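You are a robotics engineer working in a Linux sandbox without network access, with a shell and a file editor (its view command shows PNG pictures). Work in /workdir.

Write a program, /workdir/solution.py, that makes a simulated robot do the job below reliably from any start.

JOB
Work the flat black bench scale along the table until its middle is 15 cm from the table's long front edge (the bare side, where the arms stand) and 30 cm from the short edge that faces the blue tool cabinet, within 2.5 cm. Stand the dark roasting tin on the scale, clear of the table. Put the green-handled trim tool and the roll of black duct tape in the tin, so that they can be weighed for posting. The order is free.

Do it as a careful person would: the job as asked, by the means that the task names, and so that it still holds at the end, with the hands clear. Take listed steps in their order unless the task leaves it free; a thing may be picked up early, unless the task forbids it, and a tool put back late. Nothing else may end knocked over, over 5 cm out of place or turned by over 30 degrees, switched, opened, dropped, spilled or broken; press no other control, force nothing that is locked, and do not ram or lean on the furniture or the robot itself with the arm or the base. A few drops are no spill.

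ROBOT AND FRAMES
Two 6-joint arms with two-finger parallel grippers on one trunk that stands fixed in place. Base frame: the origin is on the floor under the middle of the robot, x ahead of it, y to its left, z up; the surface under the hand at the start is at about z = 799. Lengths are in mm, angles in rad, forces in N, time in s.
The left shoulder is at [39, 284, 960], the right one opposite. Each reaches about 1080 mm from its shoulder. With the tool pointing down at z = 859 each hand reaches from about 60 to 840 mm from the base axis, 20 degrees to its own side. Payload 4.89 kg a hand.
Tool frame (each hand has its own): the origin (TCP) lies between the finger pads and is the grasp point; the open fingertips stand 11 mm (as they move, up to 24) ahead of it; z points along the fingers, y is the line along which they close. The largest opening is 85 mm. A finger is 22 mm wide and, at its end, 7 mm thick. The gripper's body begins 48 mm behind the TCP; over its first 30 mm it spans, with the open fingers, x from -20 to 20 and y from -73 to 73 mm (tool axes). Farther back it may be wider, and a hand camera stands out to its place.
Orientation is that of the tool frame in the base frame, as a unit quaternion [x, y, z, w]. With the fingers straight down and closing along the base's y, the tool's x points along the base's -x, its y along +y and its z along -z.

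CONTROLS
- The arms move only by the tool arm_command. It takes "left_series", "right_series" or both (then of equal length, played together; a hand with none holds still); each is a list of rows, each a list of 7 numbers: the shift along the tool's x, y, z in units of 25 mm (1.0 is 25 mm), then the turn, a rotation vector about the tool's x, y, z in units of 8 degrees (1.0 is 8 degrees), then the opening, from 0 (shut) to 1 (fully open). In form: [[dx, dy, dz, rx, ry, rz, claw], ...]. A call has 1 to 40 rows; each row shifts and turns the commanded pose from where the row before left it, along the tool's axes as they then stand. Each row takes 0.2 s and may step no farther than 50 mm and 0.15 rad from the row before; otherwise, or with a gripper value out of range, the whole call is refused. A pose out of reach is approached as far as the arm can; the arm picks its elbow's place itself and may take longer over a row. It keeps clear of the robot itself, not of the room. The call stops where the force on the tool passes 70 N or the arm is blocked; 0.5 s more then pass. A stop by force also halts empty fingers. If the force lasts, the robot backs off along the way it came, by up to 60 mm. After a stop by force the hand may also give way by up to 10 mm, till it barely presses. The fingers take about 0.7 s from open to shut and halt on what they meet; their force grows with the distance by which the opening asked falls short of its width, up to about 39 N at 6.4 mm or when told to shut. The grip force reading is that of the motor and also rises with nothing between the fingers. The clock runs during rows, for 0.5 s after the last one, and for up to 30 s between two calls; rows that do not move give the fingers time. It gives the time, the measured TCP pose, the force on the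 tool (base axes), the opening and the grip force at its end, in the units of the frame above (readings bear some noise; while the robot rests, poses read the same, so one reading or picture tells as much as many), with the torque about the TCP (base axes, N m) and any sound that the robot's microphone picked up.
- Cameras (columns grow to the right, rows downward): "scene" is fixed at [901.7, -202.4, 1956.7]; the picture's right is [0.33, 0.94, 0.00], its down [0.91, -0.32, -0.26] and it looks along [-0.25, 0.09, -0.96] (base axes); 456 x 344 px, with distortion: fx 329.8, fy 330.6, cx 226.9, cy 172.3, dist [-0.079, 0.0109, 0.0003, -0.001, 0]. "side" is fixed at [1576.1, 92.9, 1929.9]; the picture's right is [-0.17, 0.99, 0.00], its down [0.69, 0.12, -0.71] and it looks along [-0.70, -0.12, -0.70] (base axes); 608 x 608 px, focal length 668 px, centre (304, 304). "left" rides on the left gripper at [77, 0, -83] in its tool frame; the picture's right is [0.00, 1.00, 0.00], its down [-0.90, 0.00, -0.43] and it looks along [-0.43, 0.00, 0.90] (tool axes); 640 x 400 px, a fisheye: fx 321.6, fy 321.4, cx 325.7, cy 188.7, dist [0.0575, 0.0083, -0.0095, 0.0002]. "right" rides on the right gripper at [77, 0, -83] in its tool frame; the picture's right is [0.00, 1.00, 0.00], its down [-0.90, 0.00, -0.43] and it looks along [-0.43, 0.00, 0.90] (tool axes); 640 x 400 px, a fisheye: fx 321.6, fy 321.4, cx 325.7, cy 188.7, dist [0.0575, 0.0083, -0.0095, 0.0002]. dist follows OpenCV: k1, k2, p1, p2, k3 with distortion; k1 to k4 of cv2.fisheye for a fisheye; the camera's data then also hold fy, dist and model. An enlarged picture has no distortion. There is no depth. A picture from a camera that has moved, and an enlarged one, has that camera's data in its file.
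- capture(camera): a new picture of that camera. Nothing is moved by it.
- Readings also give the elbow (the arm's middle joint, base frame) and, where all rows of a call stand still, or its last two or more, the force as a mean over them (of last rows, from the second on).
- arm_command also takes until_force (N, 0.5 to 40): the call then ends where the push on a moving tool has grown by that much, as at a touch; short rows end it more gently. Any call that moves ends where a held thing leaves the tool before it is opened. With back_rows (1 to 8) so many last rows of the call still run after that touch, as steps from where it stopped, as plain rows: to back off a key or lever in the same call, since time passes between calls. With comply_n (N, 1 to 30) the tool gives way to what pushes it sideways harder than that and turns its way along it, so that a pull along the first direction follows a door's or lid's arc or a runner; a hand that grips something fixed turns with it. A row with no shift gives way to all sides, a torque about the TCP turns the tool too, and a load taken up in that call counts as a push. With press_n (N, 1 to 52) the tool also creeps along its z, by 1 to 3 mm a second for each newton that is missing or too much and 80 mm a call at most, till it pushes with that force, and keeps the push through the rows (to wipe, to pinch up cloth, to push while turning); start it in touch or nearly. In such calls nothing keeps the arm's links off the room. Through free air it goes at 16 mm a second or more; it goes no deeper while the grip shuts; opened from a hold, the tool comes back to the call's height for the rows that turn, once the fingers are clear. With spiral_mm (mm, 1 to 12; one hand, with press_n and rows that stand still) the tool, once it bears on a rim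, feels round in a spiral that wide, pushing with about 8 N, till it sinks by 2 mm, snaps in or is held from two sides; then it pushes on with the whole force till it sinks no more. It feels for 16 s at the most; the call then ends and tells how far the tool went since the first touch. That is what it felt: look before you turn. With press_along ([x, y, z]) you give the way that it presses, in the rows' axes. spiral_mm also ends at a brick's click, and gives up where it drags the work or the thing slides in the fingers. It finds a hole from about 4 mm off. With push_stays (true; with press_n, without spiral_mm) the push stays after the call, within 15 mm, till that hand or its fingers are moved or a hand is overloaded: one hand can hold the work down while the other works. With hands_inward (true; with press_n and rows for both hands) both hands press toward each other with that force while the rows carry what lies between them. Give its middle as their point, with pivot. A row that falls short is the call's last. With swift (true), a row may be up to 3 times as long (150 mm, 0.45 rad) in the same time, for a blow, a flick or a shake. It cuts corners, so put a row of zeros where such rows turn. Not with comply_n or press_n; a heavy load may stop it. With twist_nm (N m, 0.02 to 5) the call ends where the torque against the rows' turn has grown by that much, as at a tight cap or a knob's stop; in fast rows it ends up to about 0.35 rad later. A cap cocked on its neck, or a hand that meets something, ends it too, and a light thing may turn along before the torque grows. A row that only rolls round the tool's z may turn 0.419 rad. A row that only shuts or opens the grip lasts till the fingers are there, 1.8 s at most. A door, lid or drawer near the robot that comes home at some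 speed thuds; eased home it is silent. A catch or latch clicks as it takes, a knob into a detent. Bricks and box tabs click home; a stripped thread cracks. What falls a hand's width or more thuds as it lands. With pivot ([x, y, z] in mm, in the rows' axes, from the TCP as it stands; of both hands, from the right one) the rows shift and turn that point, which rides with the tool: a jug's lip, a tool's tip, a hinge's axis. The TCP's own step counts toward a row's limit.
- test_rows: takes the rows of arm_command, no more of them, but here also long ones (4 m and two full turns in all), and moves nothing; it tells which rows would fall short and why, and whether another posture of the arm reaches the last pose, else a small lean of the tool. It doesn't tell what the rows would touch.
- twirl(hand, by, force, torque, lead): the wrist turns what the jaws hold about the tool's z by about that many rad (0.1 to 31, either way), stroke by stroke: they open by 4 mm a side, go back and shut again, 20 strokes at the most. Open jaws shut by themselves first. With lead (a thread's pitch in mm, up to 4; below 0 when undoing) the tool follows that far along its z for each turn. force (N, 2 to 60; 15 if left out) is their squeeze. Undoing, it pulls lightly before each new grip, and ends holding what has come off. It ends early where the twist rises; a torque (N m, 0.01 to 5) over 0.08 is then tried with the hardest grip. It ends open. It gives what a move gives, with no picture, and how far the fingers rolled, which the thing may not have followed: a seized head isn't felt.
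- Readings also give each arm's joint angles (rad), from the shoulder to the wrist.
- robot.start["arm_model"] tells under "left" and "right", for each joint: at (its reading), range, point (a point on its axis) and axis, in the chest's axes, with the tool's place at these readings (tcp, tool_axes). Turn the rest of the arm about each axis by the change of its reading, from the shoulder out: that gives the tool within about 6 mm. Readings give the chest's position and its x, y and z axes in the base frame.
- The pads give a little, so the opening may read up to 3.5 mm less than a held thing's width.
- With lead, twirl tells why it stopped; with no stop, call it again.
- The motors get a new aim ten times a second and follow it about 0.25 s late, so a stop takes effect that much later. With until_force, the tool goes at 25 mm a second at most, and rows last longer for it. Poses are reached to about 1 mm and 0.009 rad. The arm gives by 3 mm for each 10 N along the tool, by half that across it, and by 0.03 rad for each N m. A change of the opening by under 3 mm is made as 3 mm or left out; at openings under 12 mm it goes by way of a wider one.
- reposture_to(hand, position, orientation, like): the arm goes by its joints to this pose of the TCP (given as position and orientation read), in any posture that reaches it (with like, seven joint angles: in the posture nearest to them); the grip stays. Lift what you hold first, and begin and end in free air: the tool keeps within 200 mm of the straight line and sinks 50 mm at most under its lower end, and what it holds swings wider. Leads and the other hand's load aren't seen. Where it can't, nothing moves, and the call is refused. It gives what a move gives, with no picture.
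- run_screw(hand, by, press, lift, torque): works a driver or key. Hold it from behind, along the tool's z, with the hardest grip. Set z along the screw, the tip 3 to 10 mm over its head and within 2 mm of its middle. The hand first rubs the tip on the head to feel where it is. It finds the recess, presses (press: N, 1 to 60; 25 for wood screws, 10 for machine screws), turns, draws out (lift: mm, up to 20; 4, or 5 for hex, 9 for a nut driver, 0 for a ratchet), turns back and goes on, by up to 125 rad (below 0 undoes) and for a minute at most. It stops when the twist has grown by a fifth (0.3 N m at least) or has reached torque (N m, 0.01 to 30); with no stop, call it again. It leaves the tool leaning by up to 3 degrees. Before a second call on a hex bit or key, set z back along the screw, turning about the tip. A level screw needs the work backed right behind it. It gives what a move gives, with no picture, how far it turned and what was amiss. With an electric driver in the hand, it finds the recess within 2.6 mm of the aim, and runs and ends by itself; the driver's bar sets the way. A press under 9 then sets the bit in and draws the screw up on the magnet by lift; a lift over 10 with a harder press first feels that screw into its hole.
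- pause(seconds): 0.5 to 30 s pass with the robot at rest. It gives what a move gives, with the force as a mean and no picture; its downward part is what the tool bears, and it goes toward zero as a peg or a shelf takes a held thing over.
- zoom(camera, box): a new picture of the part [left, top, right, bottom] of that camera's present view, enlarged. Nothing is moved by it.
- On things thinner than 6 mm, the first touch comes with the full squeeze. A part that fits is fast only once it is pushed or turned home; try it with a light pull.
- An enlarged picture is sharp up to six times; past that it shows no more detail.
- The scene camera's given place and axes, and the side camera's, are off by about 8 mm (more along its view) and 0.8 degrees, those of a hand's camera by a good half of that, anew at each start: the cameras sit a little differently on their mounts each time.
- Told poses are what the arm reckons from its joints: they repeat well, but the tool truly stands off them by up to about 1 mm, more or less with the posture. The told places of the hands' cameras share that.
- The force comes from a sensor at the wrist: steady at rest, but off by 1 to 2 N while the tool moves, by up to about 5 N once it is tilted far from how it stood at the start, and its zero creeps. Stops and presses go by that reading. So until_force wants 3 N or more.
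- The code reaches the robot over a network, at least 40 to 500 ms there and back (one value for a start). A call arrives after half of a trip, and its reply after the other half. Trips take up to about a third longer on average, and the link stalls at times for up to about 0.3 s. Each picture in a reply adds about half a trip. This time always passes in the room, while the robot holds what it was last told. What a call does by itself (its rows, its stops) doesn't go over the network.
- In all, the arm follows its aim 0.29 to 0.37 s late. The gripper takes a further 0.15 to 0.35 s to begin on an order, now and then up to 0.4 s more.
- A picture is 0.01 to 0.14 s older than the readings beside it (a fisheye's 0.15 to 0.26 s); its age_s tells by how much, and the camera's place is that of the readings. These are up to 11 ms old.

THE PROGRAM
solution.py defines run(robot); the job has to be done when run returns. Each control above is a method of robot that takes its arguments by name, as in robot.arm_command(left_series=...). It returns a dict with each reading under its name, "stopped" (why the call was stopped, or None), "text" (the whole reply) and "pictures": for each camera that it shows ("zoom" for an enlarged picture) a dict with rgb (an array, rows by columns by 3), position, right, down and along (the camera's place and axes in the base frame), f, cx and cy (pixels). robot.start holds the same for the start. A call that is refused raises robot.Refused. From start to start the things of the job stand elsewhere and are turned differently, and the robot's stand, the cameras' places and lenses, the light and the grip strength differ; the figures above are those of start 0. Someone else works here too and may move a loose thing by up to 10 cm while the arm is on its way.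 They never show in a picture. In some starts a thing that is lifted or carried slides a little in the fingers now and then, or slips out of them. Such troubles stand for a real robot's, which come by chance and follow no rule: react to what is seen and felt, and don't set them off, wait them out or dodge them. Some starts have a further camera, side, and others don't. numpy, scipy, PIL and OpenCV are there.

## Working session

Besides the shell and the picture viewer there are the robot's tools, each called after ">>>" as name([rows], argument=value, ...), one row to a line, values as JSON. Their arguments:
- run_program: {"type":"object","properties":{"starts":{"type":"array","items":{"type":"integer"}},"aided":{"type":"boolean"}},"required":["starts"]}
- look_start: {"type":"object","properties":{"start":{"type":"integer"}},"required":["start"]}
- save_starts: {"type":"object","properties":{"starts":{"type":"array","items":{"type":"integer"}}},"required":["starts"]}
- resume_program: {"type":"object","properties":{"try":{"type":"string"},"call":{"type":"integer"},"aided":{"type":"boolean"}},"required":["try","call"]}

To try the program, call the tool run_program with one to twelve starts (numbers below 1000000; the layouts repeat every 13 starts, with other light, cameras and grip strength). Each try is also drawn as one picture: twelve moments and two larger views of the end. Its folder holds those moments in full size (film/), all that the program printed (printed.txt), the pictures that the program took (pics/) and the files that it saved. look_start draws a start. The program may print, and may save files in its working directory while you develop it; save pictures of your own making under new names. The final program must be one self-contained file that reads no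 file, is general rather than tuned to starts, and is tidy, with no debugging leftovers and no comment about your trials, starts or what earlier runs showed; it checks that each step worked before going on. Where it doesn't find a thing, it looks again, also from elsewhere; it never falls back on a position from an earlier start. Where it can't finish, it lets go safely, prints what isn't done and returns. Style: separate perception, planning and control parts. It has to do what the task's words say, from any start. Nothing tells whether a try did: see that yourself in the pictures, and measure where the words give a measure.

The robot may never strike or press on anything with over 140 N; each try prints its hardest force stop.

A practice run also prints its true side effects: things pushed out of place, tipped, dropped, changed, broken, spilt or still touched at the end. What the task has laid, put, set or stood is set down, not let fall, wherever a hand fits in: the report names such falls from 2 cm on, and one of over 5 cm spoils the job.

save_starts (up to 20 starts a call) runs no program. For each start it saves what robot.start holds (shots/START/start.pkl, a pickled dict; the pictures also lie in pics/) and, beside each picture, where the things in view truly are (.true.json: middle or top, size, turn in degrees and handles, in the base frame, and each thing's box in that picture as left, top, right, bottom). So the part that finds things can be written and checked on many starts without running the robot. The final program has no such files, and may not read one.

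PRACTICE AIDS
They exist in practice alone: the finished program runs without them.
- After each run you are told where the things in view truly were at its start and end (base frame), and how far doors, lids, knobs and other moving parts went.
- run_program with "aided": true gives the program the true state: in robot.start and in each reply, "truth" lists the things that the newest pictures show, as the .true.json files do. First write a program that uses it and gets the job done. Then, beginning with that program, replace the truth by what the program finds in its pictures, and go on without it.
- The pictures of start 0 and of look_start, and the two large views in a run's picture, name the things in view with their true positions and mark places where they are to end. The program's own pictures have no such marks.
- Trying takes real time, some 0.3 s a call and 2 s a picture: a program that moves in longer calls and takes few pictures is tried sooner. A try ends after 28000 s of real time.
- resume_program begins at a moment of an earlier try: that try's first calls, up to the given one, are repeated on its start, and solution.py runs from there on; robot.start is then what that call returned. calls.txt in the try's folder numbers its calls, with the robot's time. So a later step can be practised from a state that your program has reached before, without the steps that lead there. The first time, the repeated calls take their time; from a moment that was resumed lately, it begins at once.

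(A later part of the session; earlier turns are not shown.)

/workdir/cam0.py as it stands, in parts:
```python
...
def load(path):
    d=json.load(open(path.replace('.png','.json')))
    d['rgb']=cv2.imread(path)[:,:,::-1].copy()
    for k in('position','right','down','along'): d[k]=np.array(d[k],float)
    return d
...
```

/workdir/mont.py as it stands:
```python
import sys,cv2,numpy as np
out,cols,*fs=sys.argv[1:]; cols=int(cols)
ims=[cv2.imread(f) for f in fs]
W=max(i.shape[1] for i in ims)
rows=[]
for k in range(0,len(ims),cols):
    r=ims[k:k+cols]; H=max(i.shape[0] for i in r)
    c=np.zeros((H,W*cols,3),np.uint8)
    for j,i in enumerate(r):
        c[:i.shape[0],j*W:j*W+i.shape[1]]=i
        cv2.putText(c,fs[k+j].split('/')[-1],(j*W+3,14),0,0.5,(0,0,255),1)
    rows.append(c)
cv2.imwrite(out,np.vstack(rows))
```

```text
move left [737. 167. 950.] -> [736.5, 167.2, 950.0] F [0.0, 0.6, 0.5] T [-0.09, 0.01, 0.0] w 85.0 ff 0.0 stop None t 64.4 []
move left [737. 167. 875.] -> [736.9, 167.1, 875.0] F [0.1, 0.5, 0.4] T [-0.07, 0.02, 0.0] w 55.3 ff 0.0 stop None t 66.9 []
move left [ 737.  167. 1000.] -> [736.5, 167.1, 999.5] F [-0.3, 0.2, 0.0] T [-0.03, -0.03, 0.0] w 85.0 ff 0.1 stop None t 69.7 []
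move left [ 521.  346. 1090.] -> [519.8, 345.7, 1088.9] F [0.0, -0.3, 0.0] T [0.05, 0.0, 0.0] w 85.0 ff 0.1 stop None t 72.2 []
move left [411. 344. 901.] -> [410.4, 344.4, 900.2] F [-0.1, 0.5, 0.7] T [-0.09, 0.0, 0.0] w 51.1 ff 0.1 stop None t 76.8 []
move left [ 377.  343. 1026.] -> [377.0, 342.8, 1026.3] F [-0.1, 0.7, 0.2] T [-0.11, 0.0, -0.03] w 51.1 ff 0.0 stop None t 79.6 []

start 8: the program ran to its end; ended at 91 s after 54 calls; force stops 0; side effects: none; picture: runs/007_start8/film.png
truly, at the start (base frame, mm): bench scale middle [542.0, -211.0, 806.0], turned -65.0 degrees; bare table strip top [525.0, 150.0, 797.0], turned -90.0 degrees; roasting tin middle [522.0, 245.0, 822.0], turned 52.0 degrees; bench scale pan top [558.0, -204.0, 815.0], turned -65.0 degrees; trim clip tool middle [836.0, 198.0, 813.0], turned -90.0 degrees; duct tape roll middle [921.0, -548.0, 824.0], turned 92.0 degrees; near right captive bolt middle [842.0, -416.0, 849.0], slid to -0.0 (shut 0.0, open 10.0); bench scale tare button middle [487.0, -297.0, 816.0], slid to -0.0 (shut 0.0, open 2.0); rail bolt middle [835.0, -305.0, 853.0], turned -90.0 degrees; port gasket middle [862.0, -345.0, 869.0], turned -90.0 degrees; dust cap middle [804.0, -478.0, 811.0], turned -90.0 degrees; oil-stained paper wad middle [852.0, -343.0, 832.0]; near second captive bolt middle [783.0, -218.0, 842.0], slid to -0.0 (shut 0.0, open 10.0); port gasket middle [847.0, -243.0, 869.0], turned -90.0 degrees; rail bolt middle [820.0, -198.0, 853.0], turned -90.0 degrees; port gasket middle [916.0, -297.0, 869.0], turned -90.0 degrees
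truly, at the end (base frame, mm): bench scale middle [520.0, -163.0, 806.0], turned -64.0 degrees; bare table strip top [525.0, 150.0, 797.0], turned -90.0 degrees; roasting tin middle [522.0, 245.0, 822.0], turned 52.0 degrees; bench scale pan top [536.0, -155.0, 815.0], turned -64.0 degrees; trim clip tool middle [836.0, 198.0, 813.0], turned -90.0 degrees; duct tape roll middle [921.0, -548.0, 824.0], turned 92.0 degrees
truly, parts that move: near right captive bolt slides from 0 (shut) to 10 (open) mm: -0 at the start, -0 to -0 on the way, -0 at the end; bench scale tare button slides from 0 (shut) to 2 (open) mm: -0 at the start, -0 to -0 on the way, -0 at the end; near second captive bolt slides from 0 (shut) to 10 (open) mm: -0 at the start, -0 to -0 on the way, -0 at the end; near third captive bolt slides from 0 (shut) to 10 (open) mm: -0 at the start, -0 to -0 on the way, -0 at the end; far right captive bolt slides from 0 (shut) to 10 (open) mm: -0 at the start, -0 to -0 on the way, -0 at the end; near left captive bolt slides from 0 (shut) to 10 (open) mm: -0 at the start, -0 to -0 on the way, -0 at the end; swivel drive turns from -10 (shut) to 115 (open) degrees: 0 at the start, 0 to 0 on the way, 0 at the end; pliers handle turns from 0 (shut) to 22 (open) degrees: -0 at the start, -0 to -0 on the way, -0 at the end
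 w 85.1 ff 0.1 stop None t 9.7 []
move right [ 700 -330 1020] -> [699.1, -329.5, 1020.6] F [-0.5, 0.9, 1.5] T [-0.19, -0.08, -0.01] w 85.1 ff 0.1 stop None t 14.9 []
move right [ 720 -400 1020] -> [720.9, -399.8, 1019.1] F [0.8, 0.5, 0.0] T [-0.07, 0.12, -0.04] w 85.1 ff 0.0 stop None t 22.1 []
move right [ 873. -548.  960.] -> [871.9, -548.3, 959.6] F [0.1, 0.6, 0.5] T [-0.09, 0.03, 0.0] w 85.1 ff 0.2 stop None t 26.8 []
move right [ 873. -548.  890.] -> [873.7, -547.8, 891.0] F [0.0, 0.5, 0.2] T [-0.06, 0.01, 0.0] w 51.1 ff 0.0 stop None t 32.0 []
move right [ 873. -548.  960.] -> [872.9, -547.6, 959.6] F [-0.4, 0.3, 0.1] T [-0.04, -0.04, 0.0] w 85.1 ff 0.0 stop None t 35.7 []
move right [ 542. -211. 1060.] -> [542.1, -210.6, 1060.6] F [-0.3, 0.8, 0.3] T [-0.12, -0.04, 0.0] w 85.1 ff 0.1 stop None t 39.2 []
move right [ 496. -113.  870.] -> [496.5, -113.1, 870.0] F [0.0, 0.3, 0.1] T [-0.06, 0.0, 0.01] w 85.1 ff 0.2 stop None t 43.0 []
move right [ 496. -113. 1000.] -> [496.2, -113.5, 1000.1] F [-0.5, -0.2, 0.3] T [0.02, -0.06, 0.0] w 85.1 ff 0.1 stop None t 46.3 []
move right [ 400 -550 1150] -> [399.1, -549.0, 1151.8] F [0.1, 0.5, -0.1] T [-0.09, 0.02, 0.0] w 85.1 ff 0.1 stop None t 50.5 []
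move left [ 430  330 1150] -> [430.1, 329.4, 1149.9] F [0.2, 0.5, -0.3] T [-0.08, 0.03, 0.0] w 85.1 ff 0.0 stop None t 52.2 []
move left [ 700  250 1080] -> [699.4, 249.8, 1078.5] F [0.1, 0.4, -0.3] T [-0.06, 0.02, -0.01] w 85.1 ff 0.0 stop None t 56.5 []
move left [ 700  180 1020] -> [700.4, 180.1, 1020.1] F [-0.2, 1.1, -0.3] T [-0.19, -0.04, 0.01] w 85.1 ff 0.1 stop None t 61.6 []
move left [ 720  250 1020] -> [720.2, 249.7, 1019.9] F [0.4, -0.4, 0.4] T [0.04, 0.08, 0.01] w 85.1 ff 0.0 stop None t 68.8 []
move left [787. 167. 950.] -> [787.1, 166.7, 950.2] F [0.1, 0.2, 0.1] T [-0.03, 0.02, -0.01] w 85.1 ff 0.0 stop None t 72.8 []
move left [787. 167. 875.] -> [786.7, 166.9, 874.6] F [0.4, 0.7, 0.2] T [-0.11, 0.05, 0.01] w 55.1 ff 0.1 stop None t 76.4 []
move left [ 787.  167. 1000.] -> [786.6, 168.5, 1000.1] F [0.5, 0.5, -0.2] T [-0.07, 0.07, -0.01] w 85.1 ff 0.0 stop None t 79.8 []
move left [ 522.  245. 1090.] -> [521.8, 244.3, 1089.9] F [0.3, 0.1, -0.8] T [-0.02, 0.06, 0.0] w 85.1 ff 0.0 stop None t 82.7 []
move left [435. 313. 901.] -> [434.7, 312.8, 901.0] F [0.4, 1.1, 0.0] T [-0.17, 0.02, -0.03] w 51.1 ff 0.1 stop None t 87.8 []
move left [ 409.  334. 1026.] -> [408.0, 333.3, 1026.2] F [0.3, 1.6, -0.5] T [-0.25, 0.01, -0.06] w 51.1 ff 0.1 stop None t 91.2 []

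start 10: the program ran to its end; ended at 83 s after 54 calls; force stops 0; side effects: none; picture: runs/007_start10/film.png
truly, at the start (base frame, mm): bench scale middle [561.0, -158.0, 806.0], turned -65.0 degrees; bare table strip top [525.0, 200.0, 797.0], turned -90.0 degrees; roasting tin middle [570.0, 180.0, 822.0], turned -86.0 degrees; bench scale pan top [577.0, -151.0, 815.0], turned -65.0 degrees; trim clip tool middle [836.0, 248.0, 813.0], turned -90.0 degrees; duct tape roll middle [943.0, -449.0, 824.0], turned -90.0 degrees; bench scale tare button middle [506.0, -244.0, 816.0], slid to -0.0 (shut 0.0, open 2.0); rail bolt middle [820.0, -148.0, 853.0], turned -90.0 degrees; rail bolt middle [835.0, -255.0, 853.0], turned -90.0 degrees; port gasket middle [847.0, -193.0, 869.0], turned -90.0 degrees; port gasket middle [862.0, -295.0, 869.0], turned -90.0 degrees; port gasket middle [831.0, -88.0, 869.0], turned -90.0 degrees; oil-stained paper wad middle [852.0, -293.0, 832.0]
truly, at the end (base frame, mm): bench scale middle [561.0, -158.0, 806.0], turned -65.0 degrees; bare table strip top [525.0, 200.0, 797.0], turned -90.0 degrees; roasting tin middle [570.0, 180.0, 822.0], turned -86.0 degrees; bench scale pan top [577.0, -151.0, 815.0], turned -65.0 degrees; trim clip tool middle [836.0, 248.0, 813.0], turned -90.0 degrees; duct tape roll middle [943.0, -449.0, 824.0], turned -90.0 degrees
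truly, parts that move: bench scale tare button slides from 0 (shut) to 2 (open) mm: -0 at the start, -0 to -0 on the way, -0 at the end; far right captive bolt slides from 0 (shut) to 10 (open) mm: -0 at the start, -0 to -0 on the way, -0 at the end; near right captive bolt slides from 0 (shut) to 10 (open) mm: -0 at the start, -0 to -0 on the way, -0 at the end; near third captive bolt slides from 0 (shut) to 10 (open) mm: -0 at the start, -0 to -0 on the way, -0 at the end; near second captive bolt slides from 0 (shut) to 10 (open) mm: -0 at the start, -0 to -0 on the way, -0 at the end; near left captive bolt slides from 0 (shut) to 10 (open) mm: -0 at the start, -0 to -0 on the way, -0 at the end; swivel drive turns from -10 (shut) to 115 (open) degrees: 0 at the start, 0 to 0 on the way, 0 at the end; pliers handle turns from 0 (shut) to 22 (open) degrees: -0 at the start, -0 to -0 on the way, -0 at the end
.1 ff 0.1 stop None t 8.8 []
move right [ 700 -330 1020] -> [700.3, -330.3, 1019.7] F [0.4, -1.2, -0.3] T [0.17, 0.02, 0.01] w 85.1 ff 0.0 stop None t 13.5 []
move right [ 720 -400 1020] -> [719.8, -399.9, 1020.2] F [-0.2, 1.3, 0.3] T [-0.17, 0.0, 0.02] w 85.1 ff 0.0 stop None t 20.3 []
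move right [ 895. -449.  960.] -> [894.3, -449.6, 959.1] F [-0.4, -0.2, -0.3] T [0.02, -0.05, -0.01] w 85.1 ff 0.1 stop None t 24.8 []
move right [ 895. -449.  890.] -> [895.5, -449.2, 890.6] F [0.3, 0.2, 0.4] T [-0.03, 0.04, 0.01] w 51.2 ff 0.1 stop None t 29.6 []
move right [ 895. -449.  960.] -> [895.5, -449.4, 959.2] F [-0.1, -0.1, 0.0] T [0.02, -0.02, 0.0] w 85.1 ff 0.1 stop None t 32.1 []
move right [ 561. -158. 1060.] -> [559.2, -159.4, 1060.8] F [0.2, -0.1, 0.2] T [0.02, 0.04, 0.0] w 85.1 ff 0.0 stop None t 35.4 []
move right [515. -60. 870.] -> [514.6, -59.8, 870.2] F [0.0, 0.1, 0.6] T [-0.03, 0.0, 0.01] w 85.1 ff 0.1 stop None t 38.7 []
move right [ 515.  -60. 1000.] -> [515.1, -61.1, 999.6] F [-0.2, 0.0, -0.7] T [-0.02, -0.03, 0.0] w 85.1 ff 0.1 stop None t 41.7 []
move right [ 400 -550 1150] -> [396.6, -548.2, 1149.6] F [-0.3, 0.2, 0.4] T [-0.03, -0.04, -0.01] w 85.1 ff 0.0 stop None t 45.7 []
move left [ 430  330 1150] -> [430.2, 329.7, 1150.2] F [-0.3, 0.4, -0.4] T [-0.07, -0.03, 0.02] w 85.1 ff 0.1 stop None t 47.3 []
move left [ 700  250 1080] -> [700.3, 249.5, 1079.1] F [-0.5, 0.6, 0.2] T [-0.11, -0.09, 0.0] w 85.1 ff 0.0 stop None t 51.1 []
move left [ 700  180 1020] -> [700.6, 179.8, 1020.4] F [0.0, 1.2, 0.2] T [-0.18, 0.02, 0.0] w 85.1 ff 0.1 stop None t 55.9 []
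move left [ 720  250 1020] -> [719.6, 250.1, 1020.3] F [-0.5, 0.0, 0.0] T [0.01, -0.11, -0.01] w 85.1 ff 0.0 stop None t 62.6 []
move left [787. 217. 950.] -> [786.3, 216.9, 949.9] F [-0.3, 0.1, 0.3] T [-0.03, -0.05, -0.01] w 85.1 ff 0.0 stop None t 66.2 []
move left [787. 217. 875.] -> [787.0, 216.9, 875.2] F [-0.3, 0.3, 0.8] T [-0.06, -0.02, 0.01] w 55.0 ff 0.0 stop None t 69.4 []
move left [ 787.  217. 1000.] -> [787.5, 217.1, 1000.0] F [-0.5, 0.3, 0.2] T [-0.05, -0.05, 0.0] w 85.1 ff 0.1 stop None t 72.4 []
move left [ 570.  180. 1090.] -> [569.7, 180.9, 1089.8] F [0.2, 0.1, 0.1] T [-0.03, 0.03, 0.0] w 85.1 ff 0.1 stop None t 74.8 []
move left [460. 172. 901.] -> [459.8, 172.5, 900.8] F [-0.6, 1.2, 0.2] T [-0.16, -0.06, -0.04] w 51.2 ff 0.1 stop None t 79.5 []
move left [ 427.  170. 1026.] -> [426.4, 169.9, 1025.8] F [-0.5, 1.1, -0.5] T [-0.14, -0.09, -0.04] w 51.2 ff 0.1 stop None t 82.5 []

start 11: the program ran to its end; ended at 85 s after 54 calls; force stops 0; side effects: none; picture: runs/007_start11/film.png
truly, at the start (base frame, mm): bench scale middle [469.0, -90.0, 806.0], turned -65.0 degrees; bare table strip top [425.0, 250.0, 797.0], turned -90.0 degrees; roasting tin middle [426.0, 349.0, 822.0], turned 10.0 degrees; bench scale pan top [485.0, -82.0, 815.0], turned -65.0 degrees; trim clip tool middle [736.0, 298.0, 813.0], turned -90.0 degrees; duct tape roll middle [843.0, -399.0, 824.0], turned -90.0 degrees; bench scale tare button middle [414.0, -176.0, 816.0], slid to -0.0 (shut 0.0, open 2.0); near third captive bolt middle [700.0, -220.0, 842.0], slid to -0.0 (shut 0.0, open 10.0); flashlight middle [756.0, 352.0, 817.0], turned -58.0 degrees; near second captive bolt middle [684.0, -118.0, 842.0], slid to -0.0 (shut 0.0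, open 10.0); rail bolt middle [735.0, -205.0, 853.0], turned -90.0 degrees; port gasket middle [747.0, -143.0, 869.0], turned -90.0 degrees; rail bolt middle [720.0, -98.0, 853.0], turned -90.0 degrees; port gasket middle [762.0, -245.0, 869.0], turned -90.0 degrees; near left captive bolt middle [692.0, 23.0, 847.0], slid to -0.0 (shut 0.0, open 10.0); hose pliers middle [772.0, 152.0, 805.0], turned -90.0 degrees
truly, at the end (base frame, mm): bench scale middle [469.0, -90.0, 806.0], turned -65.0 degrees; bare table strip top [425.0, 250.0, 797.0], turned -90.0 degrees; roasting tin middle [426.0, 349.0, 822.0], turned 10.0 degrees; bench scale pan top [485.0, -82.0, 815.0], turned -65.0 degrees; trim clip tool middle [736.0, 298.0, 813.0], turned -90.0 degrees; duct tape roll middle [843.0, -399.0, 824.0], turned -90.0 degrees; steel parts dish middle [690.0, 710.0, 818.0], turned -90.0 degrees; flashlight middle [756.0, 352.0, 817.0], turned -58.0 degrees
truly, parts that move: bench scale tare button slides from 0 (shut) to 2 (open) mm: -0 at the start, -0 to -0 on the way, -0 at the end; near third captive bolt slides from 0 (shut) to 10 (open) mm: -0 at the start, -0 to -0 on the way, -0 at the end; near second captive bolt slides from 0 (shut) to 10 (open) mm: -0 at the start, -0 to -0 on the way, -0 at the end; near left captive bolt slides from 0 (shut) to 10 (open) mm: -0 at the start, -0 to -0 on the way, -0 at the end; near right captive bolt slides from 0 (shut) to 10 (open) mm: -0 at the start, -0 to -0 on the way, -0 at the end; far right captive bolt slides from 0 (shut) to 10 (open) mm: -0 at the start, -0 to -0 on the way, -0 at the end; swivel drive turns from -10 (shut) to 115 (open) degrees: 0 at the start, 0 to 0 on the way, 0 at the end; flashlight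 button slides from 0 (shut) to 2 (open) mm: -0 at the start, -0 to -0 on the way, -0 at the end
3, 0.02, -0.01] w 85.3 ff 0.1 stop None t 8.4 []
move right [ 700 -330 1020] -> [699.0, -330.0, 1020.0] F [0.4, 0.0, 0.1] T [0.02, 0.03, -0.01] w 85.3 ff 0.0 stop None t 13.2 []
move right [ 720 -400 1020] -> [720.0, -399.7, 1019.8] F [0.5, -0.3, -0.6] T [0.0, 0.07, 0.0] w 85.3 ff 0.0 stop None t 20.0 []
move right [ 795. -399.  960.] -> [795.3, -398.6, 960.4] F [0.5, -0.8, -0.3] T [0.12, 0.06, 0.01] w 85.3 ff 0.1 stop None t 24.4 []
move right [ 795. -399.  890.] -> [795.0, -398.9, 889.8] F [0.5, 0.0, 0.1] T [0.0, 0.06, 0.01] w 51.2 ff 0.0 stop None t 29.1 []
move right [ 795. -399.  960.] -> [794.8, -400.1, 960.2] F [0.3, -0.2, -0.1] T [0.0, 0.05, -0.01] w 85.3 ff 0.1 stop None t 31.6 []
move right [ 469.  -90. 1060.] -> [469.0, -88.7, 1057.9] F [0.3, -0.5, -0.4] T [0.1, 0.03, 0.02] w 85.3 ff 0.0 stop None t 34.8 []
move right [423.   8. 870.] -> [422.8, 8.2, 869.9] F [0.1, -0.8, 0.4] T [0.14, 0.03, 0.01] w 85.3 ff 0.1 stop None t 38.1 []
move right [ 423.    8. 1000.] -> [424.1, 7.9, 999.9] F [0.3, -0.6, -0.5] T [0.08, 0.02, 0.0] w 85.3 ff 0.1 stop None t 41.1 []
move right [ 400 -550 1150] -> [401.2, -550.2, 1148.6] F [0.8, 0.0, -0.3] T [0.01, 0.12, -0.01] w 85.3 ff 0.1 stop None t 45.0 []
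move left [ 430  330 1150] -> [429.8, 330.3, 1149.8] F [-0.4, 0.5, 0.1] T [-0.07, -0.06, -0.01] w 85.3 ff 0.1 stop None t 46.6 []
move left [ 700  250 1080] -> [699.4, 250.7, 1081.0] F [0.1, 0.3, -0.1] T [-0.03, 0.0, -0.01] w 85.3 ff 0.0 stop None t 51.2 []
move left [ 700  180 1020] -> [700.7, 180.3, 1019.6] F [-0.4, 0.2, 0.4] T [-0.02, -0.05, 0.0] w 85.3 ff 0.0 stop None t 56.9 []
move left [ 720  250 1020] -> [719.9, 249.2, 1020.2] F [0.2, 0.4, 0.3] T [-0.09, 0.01, -0.01] w 85.3 ff 0.0 stop None t 63.6 []
move left [687. 267. 950.] -> [686.5, 267.4, 949.9] F [0.5, -0.1, 0.5] T [0.0, 0.05, 0.01] w 85.3 ff 0.0 stop None t 67.2 []
move left [687. 267. 875.] -> [686.8, 266.6, 874.8] F [-0.1, -0.1, 0.8] T [0.03, -0.03, 0.0] w 55.2 ff 0.1 stop None t 69.7 []
move left [ 687.  267. 1000.] -> [686.7, 267.1, 999.6] F [0.3, -0.2, -0.2] T [0.04, 0.04, 0.0] w 85.3 ff 0.1 stop None t 72.8 []
move left [ 426.  349. 1090.] -> [425.4, 347.8, 1091.1] F [0.2, -0.4, 0.3] T [0.06, 0.01, -0.02] w 85.3 ff 0.0 stop None t 76.8 []
move left [407. 457. 901.] -> [407.3, 456.7, 899.5] F [-0.5, -0.5, 0.4] T [0.09, -0.07, 0.01] w 51.2 ff 0.1 stop None t 81.6 []
move left [ 401.  491. 1026.] -> [401.0, 490.1, 1026.9] F [-0.2, -0.2, 0.0] T [0.03, -0.03, -0.02] w 51.2 ff 0.0 stop None t 84.5 []

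start 12: the program ran to its end; ended at 80 s after 54 calls; force stops 0; side effects: none; picture: runs/007_start12/film.png
truly, at the start (base frame, mm): bench scale middle [569.0, -196.0, 806.0], turned -65.0 degrees; bare table strip top [525.0, 150.0, 797.0], turned -90.0 degrees; roasting tin middle [533.0, 234.0, 822.0], turned -80.0 degrees; bench scale pan top [585.0, -189.0, 815.0], turned -65.0 degrees; trim clip tool middle [836.0, 198.0, 813.0], turned -90.0 degrees; duct tape roll middle [943.0, -499.0, 824.0], turned -90.0 degrees; near third captive bolt middle [800.0, -320.0, 842.0], slid to -0.0 (shut 0.0, open 10.0); port gasket middle [862.0, -345.0, 869.0], turned -90.0 degrees; near right captive bolt middle [842.0, -416.0, 849.0], slid to -0.0 (shut 0.0, open 10.0); rail bolt middle [835.0, -305.0, 853.0], turned -90.0 degrees; port gasket middle [847.0, -243.0, 869.0], turned -90.0 degrees; dust cap middle [804.0, -478.0, 811.0], turned -90.0 degrees; oil-stained paper wad middle [852.0, -343.0, 832.0]; bench scale tare button middle [514.0, -282.0, 816.0], slid to -0.0 (shut 0.0, open 2.0); rail bolt middle [820.0, -198.0, 853.0], turned -90.0 degrees; port gasket middle [916.0, -297.0, 869.0], turned -90.0 degrees
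truly, at the end (base frame, mm): bench scale middle [569.0, -196.0, 806.0], turned -65.0 degrees; bare table strip top [525.0, 150.0, 797.0], turned -90.0 degrees; roasting tin middle [533.0, 234.0, 822.0], turned -80.0 degrees; bench scale pan top [585.0, -189.0, 815.0], turned -65.0 degrees; trim clip tool middle [836.0, 198.0, 813.0], turned -90.0 degrees; duct tape roll middle [880.0, -536.0, 824.0], turned -90.0 degrees; bench scale tare button middle [514.0, -282.0, 816.0], slid to -0.0 (shut 0.0, open 2.0)
truly, parts that move: near third captive bolt slides from 0 (shut) to 10 (open) mm: -0 at the start, -0 to -0 on the way, -0 at the end; near right captive bolt slides from 0 (shut) to 10 (open) mm: -0 at the start, -0 to -0 on the way, -0 at the end; bench scale tare button slides from 0 (shut) to 2 (open) mm: -0 at the start, -0 to -0 on the way, -0 at the end; near second captive bolt slides from 0 (shut) to 10 (open) mm: -0 at the start, -0 to -0 on the way, -0 at the end; far right captive bolt slides from 0 (shut) to 10 (open) mm: -0 at the start, -0 to -0 on the way, -0 at the end; near left captive bolt slides from 0 (shut) to 10 (open) mm: -0 at the start, -0 to -0 on the way, -0 at the end; swivel drive turns from -10 (shut) to 115 (open) degrees: 0 at the start, 0 to 0 on the way, 0 at the end; pliers handle turns from 0 (shut) to 22 (open) degrees: -0 at the start, -0 to -0 on the way, -0 at the end
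0.1 stop None t 9.0 []
move right [ 700 -330 1020] -> [700.2, -329.3, 1020.3] F [-0.2, 0.7, -0.4] T [-0.04, -0.01, 0.01] w 85.3 ff 0.2 stop None t 13.6 []
move right [ 720 -400 1020] -> [720.1, -400.7, 1019.9] F [-0.7, -0.7, 1.1] T [0.11, -0.12, 0.02] w 85.3 ff 0.0 stop None t 20.2 []
move right [ 895. -499.  960.] -> [894.9, -498.9, 959.9] F [0.2, -0.1, 0.0] T [0.02, 0.02, 0.01] w 85.3 ff 0.1 stop None t 24.4 []
move right [ 895. -499.  890.] -> [894.7, -499.3, 890.3] F [-0.4, -0.5, -0.2] T [0.07, -0.06, 0.01] w 51.2 ff 0.0 stop None t 29.0 []
move right [ 895. -499.  960.] -> [894.6, -498.9, 960.0] F [-0.6, -0.2, -1.0] T [0.04, -0.09, -0.01] w 85.3 ff 0.1 stop None t 32.0 []
move right [ 569. -196. 1060.] -> [567.8, -196.5, 1058.6] F [0.2, -1.0, 0.1] T [0.15, 0.0, 0.01] w 85.3 ff 0.1 stop None t 35.3 []
move right [523. -98. 870.] -> [523.1, -97.2, 869.8] F [-0.1, -0.6, 0.7] T [0.09, -0.02, 0.01] w 85.3 ff 0.0 stop None t 38.5 []
move right [ 523.  -98. 1000.] -> [523.5, -98.8, 1000.1] F [-0.8, 0.2, -0.5] T [-0.03, -0.11, -0.01] w 85.3 ff 0.0 stop None t 41.3 []
move right [ 400 -550 1150] -> [397.1, -549.1, 1150.1] F [-0.9, -0.4, -0.6] T [0.04, -0.13, -0.01] w 85.3 ff 0.0 stop None t 45.2 []
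move left [ 430  330 1150] -> [429.9, 330.2, 1150.0] F [0.5, 0.4, -1.6] T [-0.05, 0.09, 0.0] w 85.3 ff 0.1 stop None t 46.7 []
move left [ 700  250 1080] -> [700.7, 249.5, 1079.7] F [1.1, 0.7, -0.8] T [-0.12, 0.17, 0.0] w 85.3 ff 0.1 stop None t 50.3 []
move left [ 700  180 1020] -> [700.5, 180.2, 1021.0] F [1.2, -0.1, -1.5] T [-0.06, 0.2, -0.02] w 85.3 ff 0.0 stop None t 54.9 []
move left [ 720  250 1020] -> [719.8, 249.8, 1019.5] F [-0.3, 1.0, -1.0] T [-0.08, -0.04, -0.03] w 85.3 ff 0.1 stop None t 61.5 []
move left [787. 167. 950.] -> [786.9, 166.2, 950.9] F [0.2, 0.4, -1.1] T [-0.06, 0.03, 0.02] w 85.3 ff 0.0 stop None t 65.0 []
move left [787. 167. 875.] -> [786.1, 167.5, 875.1] F [0.0, 0.9, -1.6] T [-0.14, 0.0, 0.02] w 55.1 ff 0.0 stop None t 67.4 []
move left [ 787.  167. 1000.] -> [786.9, 166.7, 999.6] F [0.2, 0.1, -1.4] T [0.01, 0.04, 0.0] w 85.3 ff 0.0 stop None t 70.2 []
move left [ 533.  234. 1090.] -> [533.4, 235.2, 1089.0] F [0.3, 1.0, -1.1] T [-0.13, 0.05, 0.01] w 85.3 ff 0.0 stop None t 72.4 []
move left [425. 215. 901.] -> [425.0, 216.5, 901.1] F [0.2, -0.2, -0.2] T [0.04, 0.0, 0.02] w 51.2 ff 0.1 stop None t 77.0 []
move left [ 391.  209. 1026.] -> [391.7, 208.9, 1026.6] F [-0.2, 0.5, -0.9] T [-0.04, -0.07, -0.04] w 51.2 ff 0.1 stop None t 80.0 []

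start 15: the program ran to its end; ended at 89 s after 54 calls; force stops 0; side effects: none; picture: runs/007_start15/film.png
truly, at the start (base frame, mm): bench scale middle [535.0, -160.0, 806.0], turned -65.0 degrees; bare table strip top [525.0, 200.0, 797.0], turned -90.0 degrees; roasting tin middle [524.0, 417.0, 822.0], turned -92.0 degrees; bench scale pan top [551.0, -153.0, 815.0], turned -65.0 degrees; trim clip tool middle [836.0, 248.0, 813.0], turned -90.0 degrees; duct tape roll middle [943.0, -449.0, 824.0], turned -90.0 degrees; bench scale tare button middle [480.0, -246.0, 816.0], slid to -0.0 (shut 0.0, open 2.0); near second captive bolt middle [784.0, -168.0, 842.0], slid to -0.0 (shut 0.0, open 10.0); rail bolt middle [835.0, -255.0, 853.0], turned -90.0 degrees; rail bolt middle [820.0, -148.0, 853.0], turned -90.0 degrees; port gasket middle [847.0, -193.0, 869.0], turned -90.0 degrees; port gasket middle [862.0, -295.0, 869.0], turned -90.0 degrees; port gasket middle [831.0, -88.0, 869.0], turned -90.0 degrees; near right captive bolt middle [842.0, -366.0, 849.0], slid to -0.0 (shut 0.0, open 10.0); oil-stained paper wad middle [852.0, -293.0, 832.0]; port gasket middle [900.0, -143.0, 869.0], turned -90.0 degrees
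truly, at the end (base frame, mm): bench scale middle [535.0, -160.0, 806.0], turned -65.0 degrees; bare table strip top [525.0, 200.0, 797.0], turned -90.0 degrees; roasting tin middle [524.0, 417.0, 822.0], turned -92.0 degrees; bench scale pan top [551.0, -153.0, 815.0], turned -65.0 degrees; trim clip tool middle [836.0, 248.0, 813.0], turned -90.0 degrees; duct tape roll middle [943.0, -449.0, 824.0], turned -90.0 degrees
truly, parts that move: bench scale tare button slides from 0 (shut) to 2 (open) mm: -0 at the start, -0 to -0 on the way, -0 at the end; near second captive bolt slides from 0 (shut) to 10 (open) mm: -0 at the start, -0 to -0 on the way, -0 at the end; near right captive bolt slides from 0 (shut) to 10 (open) mm: -0 at the start, -0 to -0 on the way, -0 at the end; near third captive bolt slides from 0 (shut) to 10 (open) mm: -0 at the start, -0 to -0 on the way, -0 at the end; far right captive bolt slides from 0 (shut) to 10 (open) mm: -0 at the start, -0 to -0 on the way, -0 at the end; far third captive bolt slides from 0 (shut) to 10 (open) mm: -0 at the start, -0 to -0 on the way, -0 at the end; near left captive bolt slides from 0 (shut) to 10 (open) mm: -0 at the start, -0 to -0 on the way, -0 at the end; swivel drive turns from -10 (shut) to 115 (open) degrees: 0 at the start, 0 to 0 on the way, 0 at the end
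1 stop None t 10.1 []
move right [ 700 -330 1020] -> [700.4, -329.7, 1019.7] F [-0.3, -0.1, -0.8] T [0.03, -0.04, -0.01] w 85.1 ff 0.0 stop None t 16.0 []
move right [ 720 -400 1020] -> [719.7, -399.6, 1020.3] F [0.6, 0.2, 0.6] T [-0.02, 0.09, -0.02] w 85.1 ff 0.0 stop None t 23.0 []
move right [ 895. -449.  960.] -> [895.3, -448.5, 959.9] F [-0.3, 0.3, -0.1] T [-0.04, -0.03, 0.01] w 85.1 ff 0.0 stop None t 27.6 []
move right [ 895. -449.  890.] -> [895.6, -448.8, 890.2] F [0.2, 0.4, 0.2] T [-0.05, 0.02, 0.01] w 51.3 ff 0.1 stop None t 32.6 []
move right [ 895. -449.  960.] -> [895.1, -448.8, 959.8] F [0.2, 0.1, -0.4] T [-0.03, 0.03, 0.0] w 85.1 ff 0.0 stop None t 36.0 []
move right [ 535. -160. 1060.] -> [535.1, -158.1, 1059.1] F [1.0, -0.1, -0.5] T [0.02, 0.15, -0.01] w 85.1 ff 0.1 stop None t 39.2 []
move right [489. -62. 870.] -> [490.7, -60.8, 869.4] F [-0.1, 0.2, 0.0] T [-0.02, 0.0, 0.02] w 85.1 ff 0.1 stop None t 42.9 []
move right [ 489.  -62. 1000.] -> [489.0, -62.7, 999.9] F [-0.1, 0.2, -0.6] T [-0.03, -0.01, 0.01] w 85.1 ff 0.0 stop None t 46.0 []
move right [ 400 -550 1150] -> [399.9, -550.0, 1151.0] F [0.5, 0.8, -0.1] T [-0.11, 0.08, 0.0] w 85.1 ff 0.1 stop None t 50.1 []
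move left [ 430  330 1150] -> [429.9, 330.2, 1149.8] F [-0.6, -0.2, 0.3] T [0.04, -0.06, -0.02] w 85.1 ff 0.0 stop None t 51.7 []
move left [ 700  250 1080] -> [700.2, 249.9, 1080.3] F [-0.5, -0.3, -0.3] T [0.02, -0.07, -0.01] w 85.1 ff 0.0 stop None t 55.7 []
move left [ 700  180 1020] -> [699.5, 179.6, 1020.2] F [0.3, -1.2, -0.3] T [0.17, 0.07, -0.04] w 85.1 ff 0.2 stop None t 60.8 []
move left [ 720  250 1020] -> [719.9, 249.9, 1019.9] F [-0.3, 0.3, 0.5] T [-0.11, -0.07, 0.0] w 85.1 ff 0.0 stop None t 67.7 []
move left [787. 217. 950.] -> [786.6, 216.7, 950.5] F [-0.3, -0.3, 0.6] T [0.04, -0.04, 0.0] w 85.1 ff 0.0 stop None t 71.6 []
move left [787. 217. 875.] -> [787.6, 217.7, 874.8] F [-0.4, 0.0, 0.2] T [-0.01, -0.04, 0.0] w 55.2 ff 0.1 stop None t 75.0 []
move left [ 787.  217. 1000.] -> [787.0, 216.7, 1000.4] F [-0.8, -0.6, 0.5] T [0.08, -0.11, -0.01] w 85.1 ff 0.2 stop None t 78.2 []
move left [ 524.  417. 1090.] -> [523.1, 415.9, 1090.5] F [-0.1, -0.6, -0.1] T [0.09, -0.04, -0.02] w 85.1 ff 0.1 stop None t 81.0 []
move left [414. 421. 901.] -> [413.8, 420.6, 901.2] F [1.0, 0.3, 1.1] T [-0.05, 0.19, 0.01] w 51.3 ff 0.0 stop None t 86.0 []
move left [ 380.  422. 1026.] -> [379.2, 422.9, 1026.1] F [1.2, 0.4, 0.7] T [-0.06, 0.18, -0.01] w 51.3 ff 0.1 stop None t 89.2 []
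```

```bash
cd /workdir
ls runs/007_start0; python3 - <<'E'
import pickle,cv2,numpy as np,glob
ims=[]
for s in (1,8):
    log=pickle.load(open(f'runs/007_start{s}/log.pkl','rb'))
    print([l['tag'] for l in log])
    ims+=[cv2.resize(l['pic']['rgb'][:,:,::-1],(400,250),interpolation=cv2.INTER_AREA) for l in log]
cv2.imwrite('v/a.png',np.vstack([np.hstack(ims[i:i+4]) for i in range(0,16,4)]))
E
```

```text
calls.txt
film
film.png
log.pkl
pics
printed.txt
solution.py
['survey', 'survey', 'survey', 'survey', 'tape_hi', 'tape_lo', 'scale_hi', 'scale_lo', 'survey', 'survey', 'survey', 'survey', 'tool_hi', 'tool_lo', 'tin_hi', 'tin_lo']
['survey', 'survey', 'survey', 'survey', 'tape_hi', 'tape_lo', 'scale_hi', 'scale_lo', 'survey', 'survey', 'survey', 'survey', 'tool_hi', 'tool_lo', 'tin_hi', 'tin_lo']
```

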